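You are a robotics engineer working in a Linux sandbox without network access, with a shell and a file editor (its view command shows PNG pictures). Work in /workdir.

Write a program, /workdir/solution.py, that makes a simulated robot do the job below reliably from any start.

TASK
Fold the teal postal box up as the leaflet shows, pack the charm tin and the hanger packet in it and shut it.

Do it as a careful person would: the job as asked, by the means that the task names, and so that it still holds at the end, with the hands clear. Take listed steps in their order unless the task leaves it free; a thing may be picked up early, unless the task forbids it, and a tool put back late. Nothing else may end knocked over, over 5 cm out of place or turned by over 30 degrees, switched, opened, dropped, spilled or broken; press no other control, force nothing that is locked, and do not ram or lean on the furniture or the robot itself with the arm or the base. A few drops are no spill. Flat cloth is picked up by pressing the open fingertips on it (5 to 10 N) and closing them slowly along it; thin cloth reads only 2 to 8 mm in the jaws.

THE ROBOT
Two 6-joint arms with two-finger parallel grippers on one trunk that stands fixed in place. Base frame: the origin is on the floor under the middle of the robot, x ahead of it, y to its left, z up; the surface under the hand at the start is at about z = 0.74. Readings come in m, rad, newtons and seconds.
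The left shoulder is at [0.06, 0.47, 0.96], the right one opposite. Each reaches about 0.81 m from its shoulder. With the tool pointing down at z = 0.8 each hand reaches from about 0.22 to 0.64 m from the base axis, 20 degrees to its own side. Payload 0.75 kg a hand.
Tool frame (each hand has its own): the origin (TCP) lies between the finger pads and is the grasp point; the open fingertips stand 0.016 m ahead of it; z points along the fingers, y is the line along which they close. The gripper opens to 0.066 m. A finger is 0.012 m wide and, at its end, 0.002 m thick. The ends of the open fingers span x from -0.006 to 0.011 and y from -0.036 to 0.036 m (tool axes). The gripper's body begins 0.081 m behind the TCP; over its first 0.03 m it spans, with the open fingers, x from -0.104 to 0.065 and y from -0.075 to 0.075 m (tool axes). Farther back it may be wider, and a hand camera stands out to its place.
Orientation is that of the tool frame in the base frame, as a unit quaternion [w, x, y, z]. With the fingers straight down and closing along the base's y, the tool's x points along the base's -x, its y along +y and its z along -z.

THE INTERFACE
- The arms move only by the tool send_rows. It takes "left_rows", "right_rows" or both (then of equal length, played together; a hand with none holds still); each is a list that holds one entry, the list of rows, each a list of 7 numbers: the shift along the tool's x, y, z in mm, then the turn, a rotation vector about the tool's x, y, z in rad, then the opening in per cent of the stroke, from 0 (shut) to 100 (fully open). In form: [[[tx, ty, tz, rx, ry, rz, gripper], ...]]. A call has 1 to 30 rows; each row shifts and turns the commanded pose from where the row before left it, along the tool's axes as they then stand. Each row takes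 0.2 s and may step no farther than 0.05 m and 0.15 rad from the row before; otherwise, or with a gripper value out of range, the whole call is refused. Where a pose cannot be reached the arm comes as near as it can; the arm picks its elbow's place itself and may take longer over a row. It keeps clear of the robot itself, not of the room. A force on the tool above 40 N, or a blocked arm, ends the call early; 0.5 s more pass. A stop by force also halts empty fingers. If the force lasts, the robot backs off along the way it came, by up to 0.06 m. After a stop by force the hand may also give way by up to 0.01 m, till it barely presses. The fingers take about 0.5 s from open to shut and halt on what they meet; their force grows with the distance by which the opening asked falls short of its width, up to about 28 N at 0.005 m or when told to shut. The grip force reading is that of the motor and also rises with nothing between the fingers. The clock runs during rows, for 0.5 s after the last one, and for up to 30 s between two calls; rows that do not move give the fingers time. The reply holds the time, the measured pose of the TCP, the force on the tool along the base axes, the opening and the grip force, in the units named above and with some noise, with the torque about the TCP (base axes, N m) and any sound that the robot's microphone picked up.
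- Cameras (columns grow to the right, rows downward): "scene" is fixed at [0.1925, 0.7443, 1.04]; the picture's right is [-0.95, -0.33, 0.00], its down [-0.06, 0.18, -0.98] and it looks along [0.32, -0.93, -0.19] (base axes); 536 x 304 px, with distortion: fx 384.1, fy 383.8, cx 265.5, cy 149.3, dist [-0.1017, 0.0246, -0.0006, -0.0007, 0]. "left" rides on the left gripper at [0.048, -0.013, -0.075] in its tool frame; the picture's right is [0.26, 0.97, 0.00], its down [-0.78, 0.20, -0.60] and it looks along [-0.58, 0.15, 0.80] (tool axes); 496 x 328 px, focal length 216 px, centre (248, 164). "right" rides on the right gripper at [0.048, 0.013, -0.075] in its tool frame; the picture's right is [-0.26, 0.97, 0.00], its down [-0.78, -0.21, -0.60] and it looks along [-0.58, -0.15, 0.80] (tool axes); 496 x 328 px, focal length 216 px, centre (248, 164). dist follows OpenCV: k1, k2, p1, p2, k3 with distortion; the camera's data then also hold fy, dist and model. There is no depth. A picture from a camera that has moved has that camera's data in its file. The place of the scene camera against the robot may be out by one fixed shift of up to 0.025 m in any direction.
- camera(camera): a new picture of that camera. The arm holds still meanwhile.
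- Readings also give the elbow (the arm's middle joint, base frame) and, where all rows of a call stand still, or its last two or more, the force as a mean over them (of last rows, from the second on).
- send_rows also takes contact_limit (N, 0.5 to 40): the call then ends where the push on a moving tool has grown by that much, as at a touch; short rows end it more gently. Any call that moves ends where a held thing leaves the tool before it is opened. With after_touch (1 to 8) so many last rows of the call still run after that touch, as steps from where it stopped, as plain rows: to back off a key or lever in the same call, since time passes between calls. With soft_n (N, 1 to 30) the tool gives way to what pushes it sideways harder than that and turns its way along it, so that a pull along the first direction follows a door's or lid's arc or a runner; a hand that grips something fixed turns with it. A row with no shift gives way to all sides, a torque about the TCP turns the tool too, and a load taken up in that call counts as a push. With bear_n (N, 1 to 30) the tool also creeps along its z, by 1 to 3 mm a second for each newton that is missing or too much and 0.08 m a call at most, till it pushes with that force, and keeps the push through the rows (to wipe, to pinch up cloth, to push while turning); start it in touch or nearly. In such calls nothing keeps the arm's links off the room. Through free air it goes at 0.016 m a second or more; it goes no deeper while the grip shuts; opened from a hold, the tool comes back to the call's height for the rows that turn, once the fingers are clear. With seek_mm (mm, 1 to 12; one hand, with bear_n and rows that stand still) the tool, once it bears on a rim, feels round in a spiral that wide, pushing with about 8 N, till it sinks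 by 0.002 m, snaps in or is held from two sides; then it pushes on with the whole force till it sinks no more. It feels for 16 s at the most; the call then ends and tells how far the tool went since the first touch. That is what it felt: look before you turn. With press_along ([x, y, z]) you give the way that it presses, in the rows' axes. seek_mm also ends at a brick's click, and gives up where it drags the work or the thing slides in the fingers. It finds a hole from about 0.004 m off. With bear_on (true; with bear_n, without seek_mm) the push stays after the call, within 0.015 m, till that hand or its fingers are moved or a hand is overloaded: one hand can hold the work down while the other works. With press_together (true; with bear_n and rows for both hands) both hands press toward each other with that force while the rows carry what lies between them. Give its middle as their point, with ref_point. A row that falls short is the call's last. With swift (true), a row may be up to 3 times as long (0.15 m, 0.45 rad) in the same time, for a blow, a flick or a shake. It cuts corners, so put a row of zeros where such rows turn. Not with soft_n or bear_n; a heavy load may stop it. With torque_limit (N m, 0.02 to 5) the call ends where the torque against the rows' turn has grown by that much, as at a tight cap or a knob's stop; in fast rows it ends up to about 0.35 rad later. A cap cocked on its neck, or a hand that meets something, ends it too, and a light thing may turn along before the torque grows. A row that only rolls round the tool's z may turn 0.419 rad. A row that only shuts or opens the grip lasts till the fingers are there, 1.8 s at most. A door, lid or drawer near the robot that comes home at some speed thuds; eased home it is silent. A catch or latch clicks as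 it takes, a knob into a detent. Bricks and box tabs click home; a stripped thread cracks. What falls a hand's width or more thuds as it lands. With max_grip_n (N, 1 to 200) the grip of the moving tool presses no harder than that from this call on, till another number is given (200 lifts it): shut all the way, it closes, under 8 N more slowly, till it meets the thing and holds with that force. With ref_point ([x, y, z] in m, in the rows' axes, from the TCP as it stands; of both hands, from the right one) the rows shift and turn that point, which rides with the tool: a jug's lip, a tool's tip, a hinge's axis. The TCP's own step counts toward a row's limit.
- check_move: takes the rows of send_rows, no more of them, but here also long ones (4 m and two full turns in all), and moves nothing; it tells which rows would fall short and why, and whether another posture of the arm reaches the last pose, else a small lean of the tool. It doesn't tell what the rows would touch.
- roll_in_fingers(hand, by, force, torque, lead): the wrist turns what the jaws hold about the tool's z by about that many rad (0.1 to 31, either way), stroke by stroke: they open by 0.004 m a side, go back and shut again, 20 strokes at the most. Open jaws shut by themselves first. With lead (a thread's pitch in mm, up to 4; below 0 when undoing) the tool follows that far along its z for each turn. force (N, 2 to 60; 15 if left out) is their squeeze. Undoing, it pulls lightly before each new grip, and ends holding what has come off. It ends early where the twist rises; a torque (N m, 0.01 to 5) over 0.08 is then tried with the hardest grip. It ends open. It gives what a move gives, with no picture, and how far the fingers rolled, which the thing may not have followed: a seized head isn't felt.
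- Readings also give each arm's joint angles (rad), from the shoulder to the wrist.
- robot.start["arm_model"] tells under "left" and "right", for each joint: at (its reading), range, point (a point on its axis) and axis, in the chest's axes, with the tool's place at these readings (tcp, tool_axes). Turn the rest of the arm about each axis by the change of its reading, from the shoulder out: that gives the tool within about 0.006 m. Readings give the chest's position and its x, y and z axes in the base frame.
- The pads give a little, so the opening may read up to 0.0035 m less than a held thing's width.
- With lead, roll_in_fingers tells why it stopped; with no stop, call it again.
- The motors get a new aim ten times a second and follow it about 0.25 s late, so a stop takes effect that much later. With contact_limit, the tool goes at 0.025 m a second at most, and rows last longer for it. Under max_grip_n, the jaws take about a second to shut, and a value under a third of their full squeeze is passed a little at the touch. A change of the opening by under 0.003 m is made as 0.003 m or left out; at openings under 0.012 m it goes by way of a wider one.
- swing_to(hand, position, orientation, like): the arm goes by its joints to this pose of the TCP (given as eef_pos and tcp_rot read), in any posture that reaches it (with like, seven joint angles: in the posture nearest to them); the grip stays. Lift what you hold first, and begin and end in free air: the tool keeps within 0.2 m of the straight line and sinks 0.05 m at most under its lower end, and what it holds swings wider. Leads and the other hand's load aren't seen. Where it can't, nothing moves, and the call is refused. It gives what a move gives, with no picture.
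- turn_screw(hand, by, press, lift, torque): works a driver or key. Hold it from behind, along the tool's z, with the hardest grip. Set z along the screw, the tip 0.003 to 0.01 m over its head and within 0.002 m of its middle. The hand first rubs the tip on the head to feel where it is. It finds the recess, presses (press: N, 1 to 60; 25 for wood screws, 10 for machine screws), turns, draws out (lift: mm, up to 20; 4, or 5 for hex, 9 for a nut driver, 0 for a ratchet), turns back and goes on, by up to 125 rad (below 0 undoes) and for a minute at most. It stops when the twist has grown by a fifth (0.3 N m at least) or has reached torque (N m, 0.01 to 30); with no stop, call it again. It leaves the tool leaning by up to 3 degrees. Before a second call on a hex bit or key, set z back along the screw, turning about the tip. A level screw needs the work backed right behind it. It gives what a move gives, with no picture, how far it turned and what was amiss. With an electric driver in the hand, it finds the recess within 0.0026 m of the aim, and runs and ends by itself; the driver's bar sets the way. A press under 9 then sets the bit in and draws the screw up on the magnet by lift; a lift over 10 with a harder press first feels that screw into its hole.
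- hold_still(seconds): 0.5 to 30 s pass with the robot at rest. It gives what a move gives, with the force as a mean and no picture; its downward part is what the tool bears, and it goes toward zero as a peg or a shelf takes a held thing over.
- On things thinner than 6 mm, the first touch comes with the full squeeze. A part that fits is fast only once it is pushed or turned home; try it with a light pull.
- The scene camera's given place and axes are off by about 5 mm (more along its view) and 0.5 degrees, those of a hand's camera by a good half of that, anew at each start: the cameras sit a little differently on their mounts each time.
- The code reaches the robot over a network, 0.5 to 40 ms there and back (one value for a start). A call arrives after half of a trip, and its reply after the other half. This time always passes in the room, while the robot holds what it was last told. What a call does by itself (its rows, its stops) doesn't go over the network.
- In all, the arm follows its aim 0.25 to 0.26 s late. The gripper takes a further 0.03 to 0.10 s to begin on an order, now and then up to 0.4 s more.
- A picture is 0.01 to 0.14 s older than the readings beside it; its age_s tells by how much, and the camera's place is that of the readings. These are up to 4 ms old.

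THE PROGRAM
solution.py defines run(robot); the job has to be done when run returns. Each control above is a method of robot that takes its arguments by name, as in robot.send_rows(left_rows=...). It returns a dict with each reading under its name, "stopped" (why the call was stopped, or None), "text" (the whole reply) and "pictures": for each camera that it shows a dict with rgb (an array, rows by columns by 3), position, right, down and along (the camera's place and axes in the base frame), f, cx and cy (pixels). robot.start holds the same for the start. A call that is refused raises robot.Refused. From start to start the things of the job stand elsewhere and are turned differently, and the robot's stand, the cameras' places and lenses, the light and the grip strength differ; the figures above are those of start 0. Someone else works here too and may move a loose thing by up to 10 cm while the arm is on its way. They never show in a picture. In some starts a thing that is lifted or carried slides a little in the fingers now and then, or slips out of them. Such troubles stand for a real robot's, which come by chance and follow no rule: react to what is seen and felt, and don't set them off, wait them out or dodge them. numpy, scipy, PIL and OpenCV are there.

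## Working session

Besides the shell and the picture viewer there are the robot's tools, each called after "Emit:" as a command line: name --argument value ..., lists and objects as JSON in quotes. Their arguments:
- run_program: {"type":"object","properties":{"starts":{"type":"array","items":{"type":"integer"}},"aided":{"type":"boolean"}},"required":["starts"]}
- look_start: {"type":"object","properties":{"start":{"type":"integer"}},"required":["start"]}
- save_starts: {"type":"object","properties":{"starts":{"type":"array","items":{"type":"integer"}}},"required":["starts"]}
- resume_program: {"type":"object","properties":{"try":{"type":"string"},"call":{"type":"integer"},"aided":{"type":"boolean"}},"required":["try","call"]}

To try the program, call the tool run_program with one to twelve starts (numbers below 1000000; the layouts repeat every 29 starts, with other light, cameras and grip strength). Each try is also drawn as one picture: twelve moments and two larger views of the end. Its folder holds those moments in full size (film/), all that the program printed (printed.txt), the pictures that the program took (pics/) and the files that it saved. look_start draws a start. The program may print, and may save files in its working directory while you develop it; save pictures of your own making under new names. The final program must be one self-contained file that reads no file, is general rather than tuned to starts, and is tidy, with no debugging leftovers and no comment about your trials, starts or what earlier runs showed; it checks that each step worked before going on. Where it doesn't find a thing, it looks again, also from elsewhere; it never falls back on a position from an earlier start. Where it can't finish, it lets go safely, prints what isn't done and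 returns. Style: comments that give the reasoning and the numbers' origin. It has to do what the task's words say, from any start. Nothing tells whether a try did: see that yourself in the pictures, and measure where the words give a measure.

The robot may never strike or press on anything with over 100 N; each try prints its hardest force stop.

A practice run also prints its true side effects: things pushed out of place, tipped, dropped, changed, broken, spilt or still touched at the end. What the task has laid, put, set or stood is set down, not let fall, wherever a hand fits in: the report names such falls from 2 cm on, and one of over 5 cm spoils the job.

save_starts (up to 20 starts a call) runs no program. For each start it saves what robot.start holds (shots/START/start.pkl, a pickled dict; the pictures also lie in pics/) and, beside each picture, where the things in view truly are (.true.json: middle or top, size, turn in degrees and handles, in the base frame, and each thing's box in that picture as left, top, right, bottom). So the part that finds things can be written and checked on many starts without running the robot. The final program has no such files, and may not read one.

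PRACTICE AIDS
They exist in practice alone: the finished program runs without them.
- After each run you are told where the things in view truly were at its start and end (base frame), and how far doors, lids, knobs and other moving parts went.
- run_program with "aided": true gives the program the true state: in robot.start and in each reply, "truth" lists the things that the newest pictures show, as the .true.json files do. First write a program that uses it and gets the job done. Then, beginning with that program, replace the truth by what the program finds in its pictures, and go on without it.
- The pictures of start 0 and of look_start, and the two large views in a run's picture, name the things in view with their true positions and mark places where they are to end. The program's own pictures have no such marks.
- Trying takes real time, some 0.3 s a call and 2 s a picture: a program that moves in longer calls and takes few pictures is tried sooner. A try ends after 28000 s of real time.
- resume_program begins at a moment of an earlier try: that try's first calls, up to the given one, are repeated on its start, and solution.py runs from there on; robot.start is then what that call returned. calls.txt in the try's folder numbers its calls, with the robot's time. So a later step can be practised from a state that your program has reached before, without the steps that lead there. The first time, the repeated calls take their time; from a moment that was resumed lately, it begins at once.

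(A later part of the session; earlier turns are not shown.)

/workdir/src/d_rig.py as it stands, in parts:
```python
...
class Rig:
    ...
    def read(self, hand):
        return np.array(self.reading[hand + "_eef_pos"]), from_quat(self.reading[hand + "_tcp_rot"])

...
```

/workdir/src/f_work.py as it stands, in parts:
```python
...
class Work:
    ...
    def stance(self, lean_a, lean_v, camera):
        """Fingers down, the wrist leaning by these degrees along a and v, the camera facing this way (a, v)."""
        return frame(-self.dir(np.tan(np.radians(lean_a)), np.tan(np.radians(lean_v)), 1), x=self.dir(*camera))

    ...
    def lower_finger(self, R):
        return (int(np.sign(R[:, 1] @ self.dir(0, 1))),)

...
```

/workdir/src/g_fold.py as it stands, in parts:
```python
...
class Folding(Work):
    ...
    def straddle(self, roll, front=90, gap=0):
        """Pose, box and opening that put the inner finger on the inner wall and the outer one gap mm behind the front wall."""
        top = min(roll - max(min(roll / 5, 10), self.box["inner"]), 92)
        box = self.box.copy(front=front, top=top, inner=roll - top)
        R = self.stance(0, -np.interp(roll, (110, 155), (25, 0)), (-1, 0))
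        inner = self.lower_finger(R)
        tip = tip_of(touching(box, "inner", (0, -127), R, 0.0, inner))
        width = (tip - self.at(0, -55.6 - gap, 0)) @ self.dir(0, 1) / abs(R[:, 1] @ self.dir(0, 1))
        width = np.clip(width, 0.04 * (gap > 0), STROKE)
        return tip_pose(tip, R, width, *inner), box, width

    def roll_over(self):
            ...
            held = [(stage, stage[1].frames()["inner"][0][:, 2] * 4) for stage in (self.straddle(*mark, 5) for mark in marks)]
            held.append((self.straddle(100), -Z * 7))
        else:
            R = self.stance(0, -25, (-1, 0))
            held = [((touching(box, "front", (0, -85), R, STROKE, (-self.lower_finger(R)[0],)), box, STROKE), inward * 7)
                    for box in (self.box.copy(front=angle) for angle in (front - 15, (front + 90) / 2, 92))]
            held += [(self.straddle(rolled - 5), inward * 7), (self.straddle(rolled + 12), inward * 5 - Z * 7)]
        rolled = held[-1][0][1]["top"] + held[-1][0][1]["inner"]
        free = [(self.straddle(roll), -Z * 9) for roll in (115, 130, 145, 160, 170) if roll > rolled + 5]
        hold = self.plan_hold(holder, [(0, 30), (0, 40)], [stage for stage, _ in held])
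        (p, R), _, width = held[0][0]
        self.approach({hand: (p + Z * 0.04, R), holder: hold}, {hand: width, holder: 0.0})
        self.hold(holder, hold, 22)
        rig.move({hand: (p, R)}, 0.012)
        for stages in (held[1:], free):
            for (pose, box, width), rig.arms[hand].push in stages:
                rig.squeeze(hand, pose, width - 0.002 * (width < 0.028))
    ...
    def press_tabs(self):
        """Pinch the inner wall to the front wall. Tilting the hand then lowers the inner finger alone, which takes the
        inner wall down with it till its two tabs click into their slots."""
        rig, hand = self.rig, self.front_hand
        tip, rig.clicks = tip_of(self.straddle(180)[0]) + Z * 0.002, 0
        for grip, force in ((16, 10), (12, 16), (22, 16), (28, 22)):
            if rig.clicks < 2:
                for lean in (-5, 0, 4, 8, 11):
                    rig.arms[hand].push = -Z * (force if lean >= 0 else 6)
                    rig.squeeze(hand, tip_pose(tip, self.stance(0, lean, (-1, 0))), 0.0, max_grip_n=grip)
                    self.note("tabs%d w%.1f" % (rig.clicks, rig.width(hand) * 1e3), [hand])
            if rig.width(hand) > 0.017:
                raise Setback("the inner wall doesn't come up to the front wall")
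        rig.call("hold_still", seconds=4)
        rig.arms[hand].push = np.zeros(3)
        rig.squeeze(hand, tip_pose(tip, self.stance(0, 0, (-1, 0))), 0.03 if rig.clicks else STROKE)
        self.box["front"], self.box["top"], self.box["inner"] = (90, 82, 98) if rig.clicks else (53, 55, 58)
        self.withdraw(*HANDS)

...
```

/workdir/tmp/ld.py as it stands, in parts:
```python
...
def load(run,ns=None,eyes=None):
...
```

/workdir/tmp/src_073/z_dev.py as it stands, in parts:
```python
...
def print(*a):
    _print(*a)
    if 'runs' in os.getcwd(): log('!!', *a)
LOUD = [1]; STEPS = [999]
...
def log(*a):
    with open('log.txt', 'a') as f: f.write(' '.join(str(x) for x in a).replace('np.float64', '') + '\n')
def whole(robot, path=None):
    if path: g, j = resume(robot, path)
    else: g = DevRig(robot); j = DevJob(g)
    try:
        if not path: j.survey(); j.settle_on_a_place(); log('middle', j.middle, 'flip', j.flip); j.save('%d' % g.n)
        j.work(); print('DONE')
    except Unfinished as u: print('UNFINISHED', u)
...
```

```bash
cd /workdir; cat src/c_table.py src/h_shift.py src/i_pack.py; cat tmp/vv.py tmp/ld.py tmp/sl.sh tmp/rd.py tmp/ck.py
```

```text
# ---------------------------------------------------------------- what lies on the table
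THING_HEIGHT = 0.017


def _round(radius):
    return np.array([(np.cos(a), np.sin(a)) for a in np.linspace(0, 2 * np.pi, 24, endpoint=False)]) * radius


class Thing:
    """The tin or the packet: the lines on its top, its width in the fingers, and where its foot was last seen."""

    def __init__(self, name, width, lines):
        self.name, self.width, self.lines, self.round = name, width, lines, len(lines[0]) > 4
        self.radius = np.linalg.norm(lines[0], axis=1).max()
        self.place, self.turn = None, 0.0

    def outline(self, place, turn):
        corners = np.pad(self.lines[0], ((0, 0), (0, 1)))
        return place + np.vstack([corners + (np.roll(corners, 1, 0) - corners) * s for s in np.arange(0, 1, 0.2)]) @ rz(turn).T

    def gap(self, points):
        off = points - self.place
        aside = cKDTree(self.outline(0, self.turn)[:, :2]).query(off[:, :2])[0]
        aside[np.hypot(off[:, 0], off[:, 1]) < self.width / 2] = 0
        return np.hypot(aside, np.maximum(off[:, 2] - THING_HEIGHT, 0)).min()


def things_to_pack():
    return [Thing("charm tin", 0.050, [_round(0.0245), _round(0.019)]),
            Thing("hanger packet", 0.036, [np.array([(-1, -1), (1, -1), (1, 1), (-1, 1)]) * (0.026, 0.0175)])]


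class Plan:
    """A level square of cells onto which pictures are laid."""

    def __init__(self, centre, half, cell, z):
        gx, gy = np.meshgrid(*(c + np.arange(-int(h / cell), int(h / cell) + 1) * cell for c, h in zip(centre, np.broadcast_to(half, 2))))
        self.points, self.cell = np.stack([gx, gy, np.full_like(gx, z)], -1), cell

    def lay(self, view, image):
        """The image's values at the cells; NaN where the view doesn't show them."""
        xy = view.project(self.points).astype(np.float32)
        shown = cv2.remap(view.free, xy, None, cv2.INTER_LINEAR) > 0.99
        shown &= ((self.points - view.t) @ view.R[:, 2] > 0.02) & (self.points[..., 0] > STAND[0])
        values = cv2.remap(image, xy, None, cv2.INTER_LINEAR)
        values[~shown] = np.nan
        return values

    def colour_steps(self, view, blur):
        """How brightness, red against blue and green against both change from cell to cell along x and y."""
        mix = np.array([[0.1, 0.1, 0.1], [1, 0, -1], [-1.2, 2, -0.8]], np.float32)
        colour = cv2.GaussianBlur(self.lay(view, np.log(view.smooth + 8) @ mix.T), (5, 5), blur)
        return np.stack(np.gradient(colour, axis=(1, 0)), -1)

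    def best_fit(self, evidence, shapes):
        """Slide each (turn, shape) over the evidence: the best score, its place and turn."""
        best = -np.inf, None, None
        for turn, shape in shapes:
            scores = cv2.matchTemplate(evidence.astype(np.float32), shape.astype(np.float32), cv2.TM_CCORR)
            _, score, _, (i, j) = cv2.minMaxLoc(scores)
            if score > best[0]:
                best = score, self.points[j + len(shape) // 2, i + len(shape) // 2], turn
        return best

    def pixels(self, corners, turn, size):
        """Corners turned about the middle of a template, in OpenCV's sixteenths of a cell."""
        return ((corners[:, :2] @ rz(turn)[:2, :2].T / self.cell + size) * 16).round().astype(np.int32)


def mean_of(layers, weights=None):
    """Mean over the views that show a cell; 0 where none does."""
    layers = np.array(layers)
    weights = np.ones(len(layers)) if weights is None else np.asarray(weights)
    known = ~np.isnan(layers) * weights.reshape(-1, *[1] * (layers.ndim - 1))
    return (np.nan_to_num(layers) * known).sum(0) / np.maximum(known.sum(0), 1e-9)


def search_blank(views, near=None, radius=0.25, turns=range(0, 360, 4)):
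    """Lay the shape of the panels that lie flat over the teal in the pictures: (score, Box)."""
    plan = Plan((0.4, 0) if near is None else near.x, radius + 0.24, 0.004, TABLE + CARD)
    votes = [np.where(v.teal > 0.17, 1, np.where(v.light > 150, -1, np.nan)).astype(np.float32) for v in views]
    evidence = mean_of([plan.lay(view, vote) for view, vote in zip(views, votes)])
    flat = [p for n, p in PANELS.items() if near is None or all(abs(near[m]) < 20 for m in lineage(n))]

    def shape(turn):
        image = np.zeros((121, 121), np.float32)
        for panel in flat:
            cv2.fillConvexPoly(image, plan.pixels(panel.corners, turn, 60), 1, shift=4)
        return turn, image / image.sum()

    score, place, turn = plan.best_fit(evidence, map(shape, np.radians(turns) + (0 if near is None else near.x[5])))
    return score, Box(*place[:2], turn)


def search_thing(thing, views, centre, half, allowed, z=TABLE):
    """Lay the lines of the thing's top over the edges in the pictures: (score, foot point, turn)."""
    plan = Plan(centre, np.add(half, 0.033), 0.0015, z + THING_HEIGHT)
    layers = []
    for view in views:
        steps = plan.colour_steps(view, 0.7) * [[3], [1], [1]]
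        xx, yy, xy = (steps[..., 0] ** 2).sum(-1), (steps[..., 1] ** 2).sum(-1), steps.prod(-1).sum(-1)
        layers.append(np.dstack([np.dstack([xx - yy, 2 * xy]) / (xx + yy + 0.03 ** 2)[..., None],
                                 plan.lay(view, view.teal) > 0.17]))
        layers[-1][np.isnan(xx)] = np.nan
    evidence = mean_of(layers)
    evidence[~allowed(plan.points)] = 0, 0, 1

    def shape(turn):
        image = np.zeros((45, 45, 3), np.float32)
        for corners in thing.lines:
            xy = plan.pixels(corners, turn, 22)
            for a, b in zip(xy, np.roll(xy, 1, 0)):
                twice = 2 * np.arctan2(*(b - a)[::-1])
                cv2.line(image, tuple(a), tuple(b), (-np.cos(twice), -np.sin(twice), 0), 1, shift=4)
        inside = cv2.fillConvexPoly(np.zeros((45, 45)), plan.pixels(thing.lines[0] * 0.8, turn, 22), 1, shift=4)
        image /= np.linalg.norm(image, axis=-1).sum()
        image[..., 2] = -inside / inside.sum()
        return turn, image

    turns = [0] if thing.round else range(0, 180, 3 if np.max(half) < 0.05 else 12)
    score, place, turn = plan.best_fit(evidence, map(shape, np.radians(turns)))
    return score, place - Z * THING_HEIGHT, turn


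class Site:
    """The table's near, left and right edges and the leaflet's foot, each as (outward direction, distance)."""

    def __init__(self, views, box):
        centre = box.at(0, 42, 0)
        plan = Plan(centre, 0.7, 0.005, TABLE)
        steps = mean_of([plan.colour_steps(view, 1.0) for view in views])
        steps[cv2.dilate(np.uint8(mean_of([plan.lay(v, v.teal) for v in views]) > 0.1), np.ones((5, 5))) > 0] = 0
        steps = (steps / np.sqrt((steps ** 2).sum((2, 3), keepdims=True) + 0.02 ** 2)).astype(np.float32)

        def line(heading, length, paler=False):
            """The straight colour step of this length that stands out most, going this way from the blank."""
            n = rot(Z, heading)[:, 0]
            across = cv2.warpAffine((steps @ n[:2]).astype(np.float32), cv2.getRotationMatrix2D((140, 140), heading, 1), (281, 281))
            along = ndimage.uniform_filter1d(across, int(length / plan.cell), axis=0)[95:186, 160:]
            strength = (-along[..., 1] if paler else np.linalg.norm(along, axis=-1)).max(0)
            first = (strength > 0.75 * strength.max()).argmax()
            first += strength[first:first + 3].argmax()
            return strength[first], n, n @ centre + (20 + first) * plan.cell

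        self.edges = max(([line(heading + side, 0.4) for side in (90, 180, 270)] for heading in range(-56, 57, 2)),
                         key=lambda lines: sum(strength for strength, _, _ in lines))
        heading = np.degrees(np.arctan2(*-self.edges[1][1][1::-1]))
        self.leaflet = max((line(heading + turn, 0.42, True) for turn in range(-16, 17, 2)), key=lambda found: found[0])

    def inside(self, points):
        """How far the points lie inside the table's edges and the leaflet's foot."""
        return np.min([d - points @ n for _, n, d in self.edges + [self.leaflet]], axis=0)

    def gap_to_leaflet(self, points):
        _, n, d = self.leaflet
        height = points[..., 2] - TABLE
        return np.maximum((d + 0.34 * height - points @ n) * 0.94, height - 0.265).min()


# ---------------------------------------------------------------- sliding the box about
def _press_places():
    places = {("base", 0, -10), ("back", 0, 80), ("lid", 0, 165)}
    for s, tag in ((1, "R"), (-1, "L")):
        places |= {("fear" + tag, s * 96, -72), ("bear" + tag, s * 96, 72), ("wing" + tag, s * 87, 150),
                   ("inner", s * 40, -118), ("flap", s * 40, 206)}
    return sorted(places)


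DRAG = {h: frame(vec(0.1, SIGN[h] * 0.5, -1), x=vec(-1, -SIGN[h], 0)) for h in HANDS}


class Sliding(Work):
    def way_to(self, goal):
        """The blank's poses on the way to goal. It turns about its own middle and keeps off the leaflet's foot."""
        turn = wrap(goal.x[5] - self.box.x[5])
        start, end = self.box.at(0, 42, 0), goal.at(0, 42, 0)
        count = int(max(np.linalg.norm(end - start) / 0.03, abs(turn) / 0.17)) + 1
        stages = [self.box]
        for s in np.arange(1, count + 1) / count:
            stage = self.box.copy()
            stage.x[5] += turn * s
            stage.x[:2] += (start + (end - start) * s - stage.at(0, 42, 0))[:2]
            stage.x[:2] -= self.site.leaflet[1][:2] * max(0, 0.012 - self.site.gap_to_leaflet(stage.corners()))
            stages.append(stage)
        return stages

    def plan_slide(self, stages):
        """The two places to bear on that take the blank farthest along its way, and that part of the way."""
        flat = self.flat_panels()
        places = [(u, v) for name, u, v in _press_places() if name in flat]
        reach = {}
        for h, place in product(HANDS, places):
            reach[h, place] = 0
            for stage in stages:
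                point = stage.at(*place, 2.8)
                if point[0] < 0.28 or self.site.inside(point) < 0.015 \
                        or self.clearance(h, [(tip_pose(point, DRAG[h]), stage, 0.0)], flat) < 0.003:
                    break
                reach[h, place] += 1
        best = None
        for pair in permutations(places, 2):
            apart = np.array([stage.at(*pair[0], 0) - stage.at(*pair[1], 0) for stage in stages])
            n = min(reach["left", pair[0]], reach["right", pair[1]], (list(apart[:, 1] > 0.07) + [False]).index(False))
            length = np.linalg.norm(apart[0])
            if n > 1 and length > 0.08 and (best is None or n + length > best[0]):
                best = n + length, dict(zip(HANDS, pair)), stages[:n]
        if best is None:
            raise Setback("no two places on the blank are in reach")
        return best[1:]

    def slide(self, goal):
        """Drag the blank toward the pose goal with a finger of each hand bearing on it."""
        rig = self.rig
        places, stages = self.plan_slide(self.way_to(goal))
        self.approach({h: tip_pose(self.box.at(*places[h], 2.8), DRAG[h]) for h in HANDS}, dict.fromkeys(HANDS, 0.0))
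        for h in HANDS:
            self.press(h, self.box.at(*places[h], 2.8), DRAG[h], 0.0, 9)
        tips = {h: self.box.local(tip_of(rig.pose(h))) for h in HANDS}
        for self.box in stages[1:]:
            ways = {h: tip_pose(self.box.at(*tips[h]), DRAG[h]) for h in HANDS}
            for h in HANDS:
                rig.arms[h].push = -Z * 9 + unit(ways[h][0] - rig.arms[h].aim[0]) * 5
            rig.move(ways, 0.006)
        for h in HANDS:
            rig.arms[h].aim = rig.pose(h)[0], DRAG[h]
            self.release(h, 0.09)

    def handles(self):
        """Upright walls that can be pinched: panel and place on it, in mm."""
        sides = [("side" + tag, (s * 100, 0, 0)) for tag, s in (("R", 1), ("L", -1)) if 75 < self.box["side" + tag] < 110]
        return [("front", (0, -76, 3.3))] + sides if self.rolled() else sides

    def drag(self, goal):
        """Take the box by an upright wall and slide it to the pose goal."""
        rig = self.rig
        way = self.way_to(goal)

        def stage(box, option):
            (name, point), lean, hand, camera = option
            A = box.frames()[name][0]
            R = frame(-rot(A[:, 2], lean) @ A @ PANELS[name].outward, y=camera * A[:, 2])
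            return tip_pose(box.on(name, *point), R), box, 0.03

        def judge(option):
            return self.clearance(option[2], [stage(box, option) for box in (way[0], way[-1])], [option[0][0], "top", "inner"])

        option = self.choose(product(self.handles(), (0, 25, -25), (self.front_hand, self.lid_hand), (-1, 1)), judge)
        hand, poses = option[2], [stage(box, option)[0] for box in way]
        self.approach({hand: poses[0]}, {hand: 0.03})
        rig.move({hand: poses[0]}, 0.012)
        rig.settle(hand, tries=2)
        rig.grip(hand, 0.0, max_grip_n=12)
        rig.move({hand: poses[1:]}, 0.01, 0.05)
        rig.settle(hand, within=0.002, tries=2)
        rig.grip(hand, 0.03)
        self.box = way[-1]
        self.withdraw(hand)


# ---------------------------------------------------------------- carrying the tin and the packet
def grasp(place, heading, lean):
    """Fingertips 5 mm over a thing's foot; they close across heading, and the hand leans along it."""
    return tip_pose(place + Z * 0.005, rot(Z, heading) @ rot(Y, lean) @ DOWN)


class Packing(Work):
    def plan_carry(self, thing, goals, height, detours=()):
        """Hand, poses from the grasp to the release, and goal for the easiest way that has room."""
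        opening = thing.width + 0.008
        headings = range(0, 360, 30) if thing.round else np.degrees(thing.turn) + vec(0, 180)
        flat, options = self.flat_panels(), []

        def room(hand, place, heading, lean, width):
            return min(self.clearance(hand, [(grasp(place, heading, lean), self.box, width)], flat), 0.006)

        for hand, lean in product(HANDS, (0, 12, -12, 22, -22)):
            picks = {h: room(hand, thing.place, h, lean, STROKE) for h in headings}
            if max(picks.values()) < 0:
                continue
            puts = {(k, h): room(hand, goal, h, lean, opening) for k, goal in enumerate(goals) for h in range(0, 360, 30)}
            for (start, a), ((k, end), b) in product(picks.items(), puts.items()):
                turn = (end - start + 180) % 360 - 180
                if min(a, b) > 0:
                    options.append((abs(lean) / 20 + abs(turn) / 90 + k / 2 - min(a, b) * 500, hand, lean, start, turn, k))

        def stages(option):
            (_, hand, lean, start, turn, k), detour = option
            corners = np.array([thing.place, *detour, goals[k]])
            corners[:, 2] = TABLE + height
            gone = np.r_[0, np.cumsum(np.linalg.norm(np.diff(corners, axis=0), axis=1))] + 1e-6 * np.arange(len(corners))
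            stops = np.union1d(gone, np.linspace(0, gone[-1], int(gone[-1] / 0.03 + abs(turn) / 30) + 2))
            places = np.column_stack([np.interp(stops, gone, column) for column in corners.T])
            turns = turn * stops / gone[-1]
            return [(thing.place, 0), *zip(places, turns), (goals[k], turn)]

        def poses(option):
            return [grasp(place, option[0][3] + turn, option[0][2]) for place, turn in stages(option)]

        def judge(option):
            load = np.vstack([thing.outline(place, thing.turn + np.radians(turn)) for place, turn in stages(option)[1:-1]])
            gap = min(gap_to_box(load, self.box), self.site.gap_to_leaflet(load), gap_to_stand(load)) - 0.003
            return gap - 0.01 if gap < 0 else min(gap, self.clearance(option[0][1], [(p, self.box, opening) for p in poses(option)], flat))

        best = self.choose(product(sorted(options)[:40], [(), *detours]), judge, 0.002)
        return best[0][1], poses(best), goals[best[0][5]], np.radians(best[0][4])

    def hover(self, hand, pose, width):
        rig = self.rig
        above = pose[0] + Z * 0.07, pose[1]
        high = vec(*above[0][:2], max(above[0][2], self.box.corners()[:, 2].max() + 0.04)), pose[1]
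        rig.travel({hand: high, self.other(hand): self.aside(self.other(hand), rig.arms[self.other(hand)].aim)}, {hand: width})
        rig.move({hand: above})

    def holds(self, hand, thing):
        if not -0.005 < self.rig.width(hand) - thing.width < 0.004:
            raise Setback("the %s isn't in the fingers" % thing.name)

    def carry(self, thing, goals, height, detours=()):
        """Take the thing and set it down on one of the goals."""
        rig, self.carried = self.rig, thing
        hand, poses, goal, turn = self.plan_carry(thing, goals, height, detours)
        self.hover(hand, poses[0], STROKE)
        was, was_turned = thing.place, thing.turn
        self.spot(thing, hand)
        change = wrap(2 * (thing.turn - was_turned)) / 2
        if np.linalg.norm(thing.place - was) > 0.015 or abs(change) > 0.3:
            raise Setback("the %s has been moved" % thing.name)
        p, R = tip_pose(thing.place + Z * 0.005, rz(change) @ poses[0][1])
        rig.move({hand: (p + Z * 0.02, R)}, 0.012)
        rig.settle(hand, tries=2)
        rig.move({hand: (p + Z * 0.005, R)}, 0.004)
        if rig.error(hand)[2] > 0.004:
            raise Setback("a finger has come down on the %s" % thing.name)
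        rig.move({hand: (p, R)}, 0.004)
        self.note("at", [hand])
        rig.grip(hand, 0.0, max_grip_n=8)
        self.holds(hand, thing)
        self.note("got %.1f" % (rig.width(hand) * 1000), [hand])
        thing.place = None
        rig.move({hand: poses[1]}, 0.008)
        rig.move({hand: poses[2:-1]}, 0.012, 0.08)
        self.holds(hand, thing)
        p, R = poses[-1]
        rig.settle(hand, tries=1)
        rig.move({hand: (p + Z * 0.008, R)}, 0.006)
        rig.move({hand: (p - Z * 0.001, R)}, 0.002)
        self.note("put", [hand])
        rig.grip(hand, thing.width + 0.008)
        thing.place, thing.turn = goal, thing.turn + turn
        rig.move({hand: (p + Z * 0.05, R)}, 0.008)
        rig.move({hand: (p + Z * 0.07, R)}, widths={hand: STROKE}, rows=2)
        self.carried = None
        self.spot(thing, hand)
        rig.move({hand: (vec(*p[:2], max(p[2] + 0.07, self.box.corners()[:, 2].max() + 0.04)), R)})

    def in_the_way(self, points, stages):
        """How far the points lie inside the ground that the blank sweeps over and that the hands need."""
        x, y = points[..., 0], self.flip * (points[..., 1] - self.middle)
        depth = np.maximum(np.min([x - 0.22, 0.52 - x, y + 0.18, 0.19 - y], axis=0), np.min([x - 0.29, 0.48 - x, y, 0.32 - y], axis=0))
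        for stage in stages:
            u, v, _ = np.moveaxis(stage.local(points), -1, 0) / 1000
            depth = np.maximum(depth, np.min([0.116 - abs(u), v + 0.137, 0.222 - v, (0.288 - abs(u) - abs(v - 0.042) * 1.15) * 0.66], axis=0))
        return depth

    def park(self, thing, stages):
        """Move the thing to the nearest spot of the table where it is out of the way."""
        spots = Plan((0.4, 0), (0.18, 0.44), 0.01, TABLE).points.reshape(-1, 3)
        free = np.minimum(-self.in_the_way(spots, stages) - 0.012, self.site.inside(spots) - 0.012) - thing.radius
        for other in self.things:
            if other is not thing:
                free = np.minimum(free, np.linalg.norm(spots - other.place, axis=1) - 0.095)
        cost = np.linalg.norm(spots - thing.place, axis=1) - 30 * np.minimum(free, 0.003)
        goals = []
        for spot in spots[np.argsort(cost)[:300]]:
            if len(goals) < 4 and all(np.linalg.norm(spot - goal) > 0.06 for goal in goals):
                goals.append(spot)
        self.carry(thing, goals, max(0.028, min(self.box.corners()[:, 2].max() - TABLE + 0.011, 0.051)))

    def packed(self, thing):
        if thing.place is None:
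            return False
        a, v, _ = np.abs(self.box.local(thing.outline(thing.place, thing.turn))).max(0)
        return a < 68 and v < 40

    def pack(self, thing):
        """Set the thing on the box's floor, in the half that the other one leaves free."""
        inside = [self.local(t.place)[0] for t in self.things if t is not thing and self.packed(t)]
        goals = [self.at(a, 1.5, 2.8) for a in (-31, 31) if all(a * b < 0 for b in inside)]
        behind = max(self.local(thing.place)[1], 60)
        detours = [(self.at(a, behind, 0), self.at(a, 15, 0)) for a in (-120, 120)]
        self.carry(thing, goals, 0.051, detours)
"""vv.py run n1 n2 ... [-c cols] [-s scale] [-crop x0 y0 x1 y1] [-m] [-g gamma]: montage of saved views (with -m the model drawn)"""
import sys,pickle; sys.path.insert(0,'/workdir')
from solution import *
import glob
a=sys.argv[1:]
def opt(k,n,d):
    if k in a:
        i=a.index(k);v=[float(x) for x in a[i+1:i+1+n]];del a[i:i+1+n];return v if n!=1 else v[0]
    return d
cols=int(opt('-c',1,2));sc=opt('-s',1,1.3);crop=opt('-crop',4,None);m=opt('-m',0,None) is not None;gm=opt('-g',1,0.7)
d=glob.glob('/workdir/runs/%03d_*'%int(a[0]))[0] if a[0].isdigit() else '/workdir/runs/'+a[0]
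ims=[]
for n in a[1:]:
    cam,pic,rd,ex,tb=pickle.load(open(d+'/v%04d.pkl'%int(n),'rb'))[:5]
    v=View(cam,pic,rd);E=Eyes();E.x=ex;E.place(v);b=None
    if m and tb is not None: b=Box(0,0,0);b.x=tb
    im=draw(v,b,sc,gamma=gm)
    if crop: im=im[int(crop[1]*sc):int(crop[3]*sc),int(crop[0]*sc):int(crop[2]*sc)].copy()
    cv2.putText(im,n+cam[0],(3,14),0,0.5,(0,255,255),1);ims.append(im)
H=max(i.shape[0] for i in ims);W=max(i.shape[1] for i in ims)
out=np.zeros((H*((len(ims)+cols-1)//cols),W*min(cols,len(ims)),3),'u1')
for k,i in enumerate(ims): out[k//cols*H:,k%cols*W:][:i.shape[0],:i.shape[1]]=i
cv2.imwrite('/workdir/tmp/m.png',out)
import sys,pickle,glob;sys.path.insert(0,'/workdir')
from solution import *
def load(run,ns=None,eyes=None):
    d='/workdir/runs/'+run;out=[]
    for f in sorted(glob.glob(d+'/v*.pkl')):
        n=int(f[-8:-4])
        if ns is not None and n not in ns: continue
        cam,pic,rd,ex,tb=pickle.load(open(f,'rb'))[:5]
        v=View(cam,pic,rd);v.n=n;v.ex=ex;v.tb=None
        if tb is not None: v.tb=Box(0,0,0);v.tb.x=tb.copy()
        out.append(v)
    return out
def mont(ims,cols,name='/workdir/tmp/m.png'):
    H=max(i.shape[0] for i in ims);W=max(i.shape[1] for i in ims)
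    out=np.zeros((H*((len(ims)+cols-1)//cols),W*min(cols,len(ims)),3),'u1')
    for k,i in enumerate(ims): out[k//cols*H:,k%cols*W:][:i.shape[0],:i.shape[1]]=i
    cv2.imwrite(name,out)
# short log: steps, inspections and complaints
for d in /workdir/runs/$1_*; do echo "#### $(basename $d)"; grep -E "^==|inspect|^!!|^  #|surveyed|middle" $d/log.txt | sed 's/sliding the box into reach/slide/;s/folding //;s/  inspect //;s/^== //' | cut -c1-${2:-110} | awk '{ if ($0 ~ /^#/) printf " -> %s", $0; else printf "\n%s", $0 } END {print ""}'; done
import pickle,sys,glob
sys.path.insert(0,'/workdir')
d=glob.glob('/workdir/runs/%03d_*'%int(sys.argv[1]))[0];a,b=int(sys.argv[2]),int(sys.argv[3])
f=open(d+'/log.pkl','rb')
while 1:
    try: n,r,arms=pickle.load(f)
    except EOFError: break
    if a<=n<=b: print(n,' | '.join('%s %s w%.1f g%.0f'%(h[0],r[h+'_force'],r[h+'_grip_width']*1e3,r[h+'_grasp_force']) for h in ('left','right')),r.get('heard',''))
import sys,pickle;sys.path.insert(0,'/workdir')
from solution import *
import solution
def job(path):
    d,extra=pickle.load(open('/workdir/runs/'+path,'rb'))
    g=object.__new__(DevRig);g.__dict__.update(unplain(d));j=DevJob(g);j.__dict__.update(unplain(extra))
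    j.chosen=lambda s,o:setattr(j,'last',(s,o))
    return j
```

```bash
cd /workdir; for s in 7 0; do echo "## $s"; awk '/folding the inner wall/{c++} c==1' runs/074_start$s/log.txt | head -32 | cut -c1-130; done; echo; ls runs | tail -12; grep -n "r[0-9]\|tabs" runs/068_*/log.txt | cut -c1-170 | tail -25
```

```text
## 7
== folding the inner wall #371
  chose ((0, 30), 35, 0, -90) 0.013
r6     #382 F [ -5.9 -97.2  60.2] e[-5.8  8.3  1.7] F[ 0 -3  4] 
r40    #383 F [ -4.9 -58.1  55.2] e[-4.9 -2.2 -5.6] F[2 4 1] 
r60    #384 F [ -3.7 -46.1  48. ] e[-3.7 -1.4 -3.4] F[ 2  3 -2] 
r80    #385 F [ -3.2 -42.3  37.3] e[-3.2 -1.2 -2.4] F[ 2  2 -4] 
r100   #386 F [ -3.  -40.5  25. ] e[-2.9 -2.4 -4. ] F[ 1  1 -5] 
r115   #389 F [ -4.1 -39.4  18. ] e[-4.  -0.3 -5.2] F[-1 -3 -3] 
r130   #390 F [ -4.5 -41.9  13.9] e[-4.5 -1.1 -6.3] F[ 0 -3 -2] 
r145   #391 F [ -4.4 -43.9  12.1] e[-4.4 -0.7 -5.5] F[ 0 -2 -3] 
r160   #392 F [ -4.3 -44.   13. ] e[-4.3  2.3 -2.3] F[ 0 -2 -6] 
r170   #393 F [ -5.1 -46.3  12.9] e[-5.1  2.3 -0.8] F[ 1  0 -8] 
tabs0 w20.0#394 F [ -5.3 -48.7  13.6] e[-5.3  2.2 -1.5] F[ 1 -1 -4] 
tabs0 w20.6#395 F [ -4.7 -50.   12.8] e[-4.7  0.9 -2.4] F[ 1  0 -8] 
tabs0 w21.4#396 F [ -4.7 -49.9  12.2] e[-4.7  1.  -2.9] F[ 1 -1 -7] 
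tabs0 w22.5#397 F [ -4.4 -49.6  11.9] e[-4.4  1.4 -3.3] F[ 0 -2 -6] 
tabs0 w23.4#398 F [ -3.9 -48.8  14.1] e[-3.9  2.1 -1. ] F[ 0 -1 -9] 
## 0
== folding the inner wall #425
  chose ((0, 30), 35, 0, -90) 0.013
r2     #435 F [   0.4 -103.5   59.7] e[0.5 4.5 2.7] F[-2  0  2] 
r40    #436 F [  0.9 -60.9  57.4] e[ 1.  -5.1 -3.3] F[ 1  6 -2] 
r60    #437 F [  1.2 -50.   49.4] e[ 1.3 -5.4 -1.8] F[ 2  7 -6] 
r80    #438 F [  1.3 -45.3  38.9] e[ 1.4 -4.3 -0.7] F[ 2  6 -7] 
r100   #439 F [  1.6 -43.2  26.9] e[ 1.6 -5.1 -1.9] F[ 1  4 -9] 
r115   #442 F [  1.1 -42.1  21.5] e[ 1.1 -3.1 -1.6] F[ 0  2 -9] 
  #443 ['stopped in row 3 (left hand): the held thing left the tool; the commanded pose is now the measured one']
r130   #444 F [  0.8 -42.9  18.1] e[ 0.8 -2.1 -2. ] F[ 0  0 -7] 
r145   #445 F [ -0.2 -45.7  13.6] e[-0.2 -2.5 -3.9] F[-1  0 -5] 
r160   #446 F [ -0.2 -46.   14.4] e[-0.2  0.3 -0.8] F[-1 -1 -8] 
r170   #447 F [ -0.7 -47.2  14.4] e[-0.7  1.3  0.8] F[ 0  0 -9] 
tabs0 w19.8#448 F [ -1.8 -50.8  14.8] e[-1.8  0.1 -0.2] F[ 1  1 -7] 
tabs0 w20.2#449 F [ -1.9 -50.8  14.6] e[-1.9  0.1 -0.4] F[  1   1 -10] 
tabs0 w21.4#450 F [ -1.9 -50.8  13.7] e[-1.9  0.1 -1.3] F[ 1  0 -9] 
tabs0 w22.3#451 F [ -1.9 -50.1  13.1] e[-1.9  0.8 -1.9] F[ 0 -1 -8] 
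tabs0 w23.9#452 F [ -1.9 -50.3  12.8] e[-1.9  0.6 -2.2] F[ 0 -1 -7] 

066_start10
067_start10
068_start10
069_start10
070_start10
071_start10
072_start10
073_start10
074_start0
074_start16
074_start21
074_start7
1:r145 w22.8 c0#554 F [ -4.2 -47.2  14.7] e[-4.2 -4.  -4. ] F[  3   4 -10] (0.365 0.007 -177) inner=55 fearR=92 
2:r160 w19.6 c0#556 F [ -4.1 -49.2  14.7] e[-4.1 -2.8 -0.4] F[  4   6 -14] front=88 top=92 inner=68 fearR=90 
3:r170 w15.2 c0#558 F [ -4.  -51.1  14.4] e[-4.  -2.5  0.8] F[  5   7 -16] top=78 inner=89 
```

```bash
cd /workdir; cat mk.sh; cat tmp/e.py; cat > tmp/e.py <<'E'
def run(robot):
    LOUD[0]=2;STEPS[0]=1;whole(robot,'074_start7/ck_371.pkl')
E
sh mk.sh tmp/e.py; ls runs/074_start7 | head -5; head -3 runs/074_start7/calls.txt | cut -c1-200; diff <(sed -n '/def straddle/,/def set_lid/p' src/g_fold.py) <(sed -n '/def straddle/,/def set_lid/p' tmp/src_073/g_fold.py) | head
```

```text
cd /workdir; cat src/[a-y]_*.py src/z_dev.py "$@" > solution.py; python3 -c "import ast;ast.parse(open('solution.py').read())"
def run(robot):
    LOUD[0]=1;STEPS[0]=60;whole(robot)
calls.txt
ck_102.pkl
ck_128.pkl
ck_164.pkl
ck_181.pkl
1 0.8 s swing_to
2 1.5 s swing_to
3 6.8 s send_rows
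```

Emit:
resume_program --try "074_start7" --call 371 --aided true

```text
start 7: the program ran to its end; ended at 625 s after 51 calls; force stops 0; side effects: none; picture: runs/075_start7/film.png
truly, at the start (base frame, m): teal postal box middle [0.367, -0.003, 0.741], turned -138.0 degrees; charm tin middle [0.548, 0.265, 0.748], turned 93.0 degrees; teal postal box inside top [0.368, -0.004, 0.743], turned -138.0 degrees; hanger packet middle [0.375, -0.245, 0.748], turned 167.0 degrees; teal postal box right lid wing middle [0.4, -0.168, 0.741], turned to 0.0 degrees (shut 90.0, open 0.0); teal postal box lid flap middle [0.505, -0.156, 0.741], turned to 0.0 degrees (shut 90.0, open 0.0); teal postal box right back ear middle [0.345, -0.121, 0.741], turned to 0.0 degrees (shut 90.0, open 0.0); teal postal box lid middle [0.462, -0.108, 0.741], turned to -0.0 degrees (shut 90.0, open 0.0); teal postal box back wall middle [0.416, -0.058, 0.741], turned to -0.0 degrees (shut 90.0, open 0.0); teal postal box right side middle [0.296, -0.067, 0.741], turned to 0.0 degrees (shut 90.0, open 0.0); teal postal box left lid wing middle [0.528, -0.052, 0.741], turned to 0.0 degrees (shut 90.0, open 0.0); teal postal box left back ear middle [0.487, 0.007, 0.741], turned to 0.0 degrees (shut 90.0, open 0.0); teal postal box right front ear middle [0.246, -0.012, 0.741], turned to -0.0 degrees (shut 90.0, open 0.0); box leaflet middle [0.732, -0.099, 0.873], turned -85.0 degrees; teal postal box left side middle [0.438, 0.062, 0.741], turned to 0.0 degrees (shut 90.0, open 0.0); glass cabochon middle [0.4, -0.5, 0.758], turned -90.0 degrees
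truly, at the end (base frame, m): teal postal box middle [0.36, -0.024, 0.742], turned -177.0 degrees; charm tin middle [0.548, 0.265, 0.748], turned 93.0 degrees; teal postal box inside top [0.36, -0.026, 0.743], turned -177.0 degrees; hanger packet middle [0.525, -0.244, 0.748], turned 179.0 degrees; teal postal box inner wall middle [0.357, 0.035, 0.789], turned to 37.8 degrees (shut 90.0, open 0.0); teal postal box wall top middle [0.356, 0.052, 0.776], turned to 57.0 degrees (shut 90.0, open 0.0); teal postal box left front ear middle [0.409, 0.029, 0.761], turned to 88.7 degrees (shut 90.0, open 0.0); teal postal box front wall middle [0.357, 0.042, 0.757], turned to 52.7 degrees (shut 90.0, open 0.0); teal postal box lid flap middle [0.369, -0.227, 0.77], turned to 0.9 degrees (shut 90.0, open 0.0); teal postal box lid middle [0.366, -0.165, 0.754], turned to 14.3 degrees (shut 90.0, open 0.0); teal postal box right front ear middle [0.305, 0.024, 0.761], turned to 89.1 degrees (shut 90.0, open 0.0); teal postal box left back ear middle [0.416, -0.073, 0.761], turned to 89.0 degrees (shut 90.0, open 0.0); teal postal box left side middle [0.436, -0.021, 0.761], turned to 90.5 degrees (shut 90.0, open 0.0); teal postal box left lid wing middle [0.452, -0.163, 0.754], turned to 0.1 degrees (shut 90.0, open 0.0); teal postal box back wall middle [0.363, -0.098, 0.742], turned to -0.0 degrees (shut 90.0, open 0.0); teal postal box right back ear middle [0.308, -0.078, 0.761], turned to 89.4 degrees (shut 90.0, open 0.0)
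truly, parts that move: teal postal box right lid wing turns from 90 (shut) to 0 (open) degrees: 0 at the start, 0 to 0.1 on the way, 0.1 at the end; teal postal box lid flap turns from 90 (shut) to 0 (open) degrees: 0 at the start, 0 to 3.9 on the way, 0.9 at the end; teal postal box right back ear turns from 90 (shut) to 0 (open) degrees: 0 at the start, -74.3 to 152.5 on the way, 89.4 at the end; teal postal box lid turns from 90 (shut) to 0 (open) degrees: -0 at the start, -0 to 38.5 on the way, 14.3 at the end; teal postal box back wall turns from 90 (shut) to 0 (open) degrees: -0 at the start, -2.5 to 5.3 on the way, -0 at the end; teal postal box right side turns from 90 (shut) to 0 (open) degrees: 0 at the start, 0 to 159.1 on the way, 90.3 at the end; teal postal box left lid wing turns from 90 (shut) to 0 (open) degrees: 0 at the start, 0 to 0.1 on the way, 0.1 at the end; teal postal box left back ear turns from 90 (shut) to 0 (open) degrees: 0 at the start, -72.7 to 151.9 on the way, 89 at the end
folding the inner wall: the inner wall doesn't come up to the front wall
UNFINISHED dev limit
```

```bash
cd /workdir; cut -c1-170 runs/075_start7/log.txt; cd tmp; ls ../runs/075_start7/v*.pkl | sed 's/.*v0*//;s/.pkl//' | tr '\n' ' '
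```

```text
== folding the inner wall #371
  chose ((0, 30), 35, 0, -90) 0.013
r6     #382 F [ -5.9 -98.   60. ] e[-5.8  7.5  1.5] F[ 0 -2  4] front=70 
r40    #384 F [ -4.5 -57.8  56.4] e[-4.5 -1.9 -4.4] F[2 4 0] (0.362 -0.015 -177) front=91 top=24 inner=11 fearR=104 fearL=103 
r60    #386 F [ -4.1 -47.9  47.6] e[-4.  -3.2 -3.8] F[ 3  6 -4] top=50 
r80    #388 F [ -2.8 -41.9  37.6] e[-2.8 -0.9 -2.1] F[ 1  2 -3] top=73 
r100   #390 F [ -3.  -40.5  25.6] e[-2.9 -2.4 -3.4] F[ 2  2 -6] top=98 fearR=90 fearL=92 
r115   #394 F [ -3.7 -39.2  18.6] e[-3.7 -0.2 -4.6] F[-1 -3 -3] top=99 inner=26 fearL=91 
r130   #396 F [ -3.9 -41.8  13.5] e[-3.8 -1.  -6.7] F[-1 -4 -1] inner=41 sideL=91 
r145   #398 F [ -4.2 -44.1  12.6] e[-4.2 -0.8 -5. ] F[ 0 -1 -4] (0.360 -0.014 -178) front=90 inner=56 
r160   #400 F [ -4.1 -44.2  12.9] e[-4.1  2.1 -2.3] F[ 0 -2 -6] 
r170   #402 F [ -4.2 -45.   13. ] e[-4.1  3.6 -0.7] F[ 0 -3 -7] top=97 inner=59 
tabs0 w19.9#404 F [ -4.9 -48.2  13.9] e[-4.9  2.8 -1.2] F[ 1 -2 -4] (0.360 -0.012 -178) front=88 top=96 inner=62 tilt2
tabs0 w20.4#406 F [ -5.  -49.1  12.9] e[-5.   1.8 -2.3] F[ 1 -1 -8] 
tabs0 w21.1#408 F [ -5.2 -48.6  12.4] e[-5.1  2.3 -2.7] F[ 0 -2 -7] front=91 top=88 inner=70 
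tabs0 w22.5#410 F [ -5.2 -48.4  11.9] e[-5.2  2.5 -3.3] F[ 0 -2 -6] fearR=93 fearL=93 
tabs0 w23.2#412 F [ -4.9 -48.5  13.8] e[-4.9  2.4 -1.3] F[ 1 -1 -9] back=1 tilt1
!! folding the inner wall: the inner wall doesn't come up to the front wall
  fit [4.  1.6] -0.0 m0.78
  inspect #422 (0.360 -0.024 -177) front=53 top=57 inner=38 back=-0 lid=14 fearR=89 fearL=89 
== folding the inner wall #422
!! UNFINISHED dev limit
374 375 382 384 386 388 390 394 396 398 400 402 404 406 408 410 412 417 418 420 421 422 
```

```bash
cd /workdir/tmp; python3 vv.py 75 394 398 402 408 -c 2 -s 2.2 -crop 120 40 380 260; python3 rd.py 75 389 413 | cut -c1-120
```

```text
389 l [-5.5, 8.7, 8.4] w39.1 g0 | r [4.7, 5.9, 12.7] w0.0 g16 
391 l [-4.2, 7.6, 8.8] w39.1 g1 | r [3.9, 5.1, 13.0] w0.0 g15 
392 l [-5.9, 8.4, 7.8] w39.1 g1 | r [9.4, 6.4, -6.0] w0.0 g15 
393 l [-6.8, 8.3, 7.7] w36.7 g1 | r [9.7, 6.3, -6.6] w0.0 g15 
395 l [-7.0, 8.4, 6.5] w32.3 g1 | r [8.6, 5.7, -6.3] w0.0 g16 
397 l [-6.1, 9.1, 8.0] w22.0 g8 | r [8.2, 6.3, -5.6] w0.0 g16 
399 l [-8.7, 11.8, 9.7] w21.6 g20 | r [7.3, 6.4, -5.7] w0.0 g15 
401 l [9.5, -16.0, 2.1] w21.0 g19 | r [8.0, 5.1, -5.9] w0.0 g15 
403 l [9.6, -15.1, -1.4] w19.9 g16 | r [5.8, 5.5, -5.6] w0.0 g15 
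405 l [-9.7, 12.1, 11.3] w20.4 g18 | r [5.4, 4.5, -4.3] w0.0 g15 
407 l [-9.2, 14.2, 9.7] w21.1 g20 | r [6.8, 4.4, -5.1] w0.0 g15 
409 l [-9.6, 13.7, 10.1] w22.5 g21 | r [5.9, 4.3, -3.9] w0.0 g16 
411 l [-9.8, 16.9, 11.6] w23.2 g21 | r [6.2, 3.1, -4.9] w0.0 g15 
413 l [3.8, -4.3, 2.1] w48.4 g0 | r [4.6, 3.1, -5.2] w0.0 g15 
```

View /workdir/tmp/m.png

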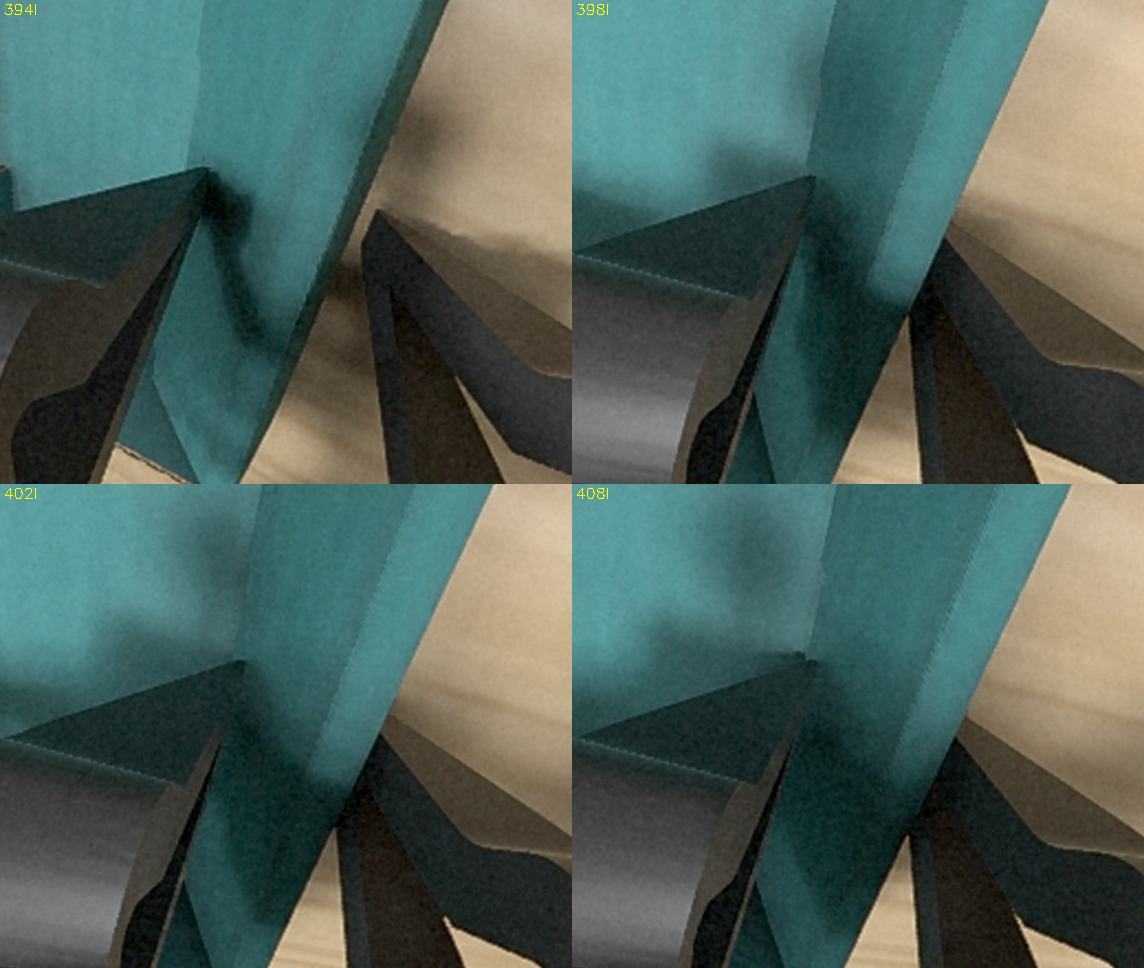

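```bash
cd /workdir; cat > tmp/rd.py <<'E'
import pickle,sys,glob
sys.path.insert(0,'/workdir')
d=glob.glob('/workdir/runs/%03d_*'%int(sys.argv[1]))[0] if sys.argv[1].isdigit() else '/workdir/runs/'+sys.argv[1];a,b=int(sys.argv[2]),int(sys.argv[3])
f=open(d+'/log.pkl','rb')
while 1:
    try: n,r,arms=pickle.load(f)
    except EOFError: break
    if a<=n<=b:
        if len(sys.argv)>4: h=sys.argv[4];print('%d:w%.1f/%.1f g%.0f'%(n,r[h+'_grip_width']*1e3,arms[h]['d']['width']*1e3,r[h+'_grasp_force']),r.get('heard',''),end=' | ')
        else: print(n,' | '.join('%s %s w%.1f g%.0f'%(h[0],r[h+'_force'],r[h+'_grip_width']*1e3,r[h+'_grasp_force']) for h in ('left','right')),r.get('heard',''))
E
python3 tmp/rd.py 68 550 580 left; echo; for s in 7 0 16 21; do echo "## $s"; grep -E "^(r145|r160|r170|tabs.*)" runs/074_start$s/log.txt | awk '{printf "%s%s ", $1, ($1 ~ /tabs/ ? $2 : "" $2)}'; echo; done; python3 tmp/rd.py 074_start0 444 453 right; echo;  python3 tmp/rd.py 074_start7 389 399 left
```

```text
553:w22.8/22.7 g3  | 555:w19.6/16.6 g14  | 557:w15.2/12.0 g14  | 559:w9.6/0.0 g14  | 561:w8.6/0.0 g14  | 563:w8.8/0.0 g15 click, click | 
## 7
r145#391 r160#392 r170#393 tabs0w20.0#394 tabs0w20.6#395 tabs0w21.4#396 tabs0w22.5#397 tabs0w23.4#398 r145#426 r160#427 r170#428 tabs0w9.7#429 tabs0w9.7#430 tabs0w9.0#431 tabs0w9.9#432 tabs2w10.5#433 
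## 0
r145#445 r160#446 r170#447 tabs0w19.8#448 tabs0w20.2#449 tabs0w21.4#450 tabs0w22.3#451 tabs0w23.9#452 r145#482 r160#483 r170#485 tabs0w8.5#486 tabs0w8.5#487 tabs0w9.0#488 tabs2w9.7#489 tabs2w10.8#490 
## 16
r145#407 r160#408 r170#409 tabs0w19.8#410 tabs0w20.2#411 tabs0w20.9#412 tabs0w22.3#413 tabs0w23.8#414 r145#443 r160#445 r170#446 tabs0w8.3#447 tabs0w8.3#448 tabs0w9.0#449 tabs0w9.4#450 tabs0w10.1#451 tabs0w8.6#452 tabs0w8.6#453 tabs0w9.0#454 tabs0w10.1#455 tabs0w11.5#456 tabs0w8.6#457 tabs0w8.6#458 tabs2w9.0#459 tabs2w9.7#460 tabs2w11.2#461 
## 21
r145#455 r160#456 r170#457 tabs0w20.1#458 tabs0w20.7#459 tabs0w21.8#460 tabs0w22.8#461 tabs0w24.5#462 r145#491 r145#563 r145#636 r160#637 r170#638 tabs0w8.5#639 tabs0w8.5#640 tabs0w8.5#641 tabs0w8.8#642 tabs0w9.2#643 tabs0w8.8#644 tabs0w8.8#645 tabs0w8.8#646 tabs0w9.5#647 tabs0w10.2#648 tabs0w8.5#649 tabs0w8.5#650 tabs2w8.8#651 tabs2w9.2#652 tabs2w9.5#653 
444:w0.0/0.0 g22  | 445:w0.0/0.0 g22  | 446:w0.0/0.0 g22  | 447:w0.0/0.0 g22  | 448:w0.0/0.0 g22  | 449:w0.0/0.0 g22  | 450:w0.0/0.0 g22  | 451:w0.0/0.0 g22  | 452:w0.0/0.0 g22  | 453:w0.0/0.0 g22  | 
389:w37.0/35.8 g1  | 390:w31.4/30.6 g1  | 391:w22.5/22.8 g7  | 392:w21.8/16.6 g20  | 393:w20.9/12.1 g18  | 394:w20.0/0.0 g16  | 395:w20.6/0.0 g18  | 396:w21.4/0.0 g18  | 397:w22.5/0.0 g20  | 398:w23.4/0.0 g21  | 399:w48.4/48.4 g0  | 
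```

```bash
cd /workdir; python3 - <<'E'
p='src/g_fold.py';s=open(p).read()
s=s.replace("""R = self.stance(0, -np.interp(roll, (110, 155), (25, 0)), (-1, 0))
        inner = self.lower_finger(R)""","""R = self.stance(0, -np.interp(roll, (110, 145), (25, 10)), (-1, 0))
        inner = self.lower_finger(R)""")
s=s.replace("free = [(self.straddle(roll), -Z * 9) for roll in (115, 130, 145, 160, 170) if roll > rolled + 5]",
"free = [(self.straddle(roll, np.interp(roll, (115, 145), (90, 82))), -Z * 8) for roll in (115, 130, 145, 160, 172) if roll > rolled + 5]")
s=s.replace("for lean in (-5, 0, 4, 8, 11):","for lean in (-10, -5, 0, 4, 8, 11):")
open(p,'w').write(s)
E
sh mk.sh tmp/e.py
```

```text
(no output)
```

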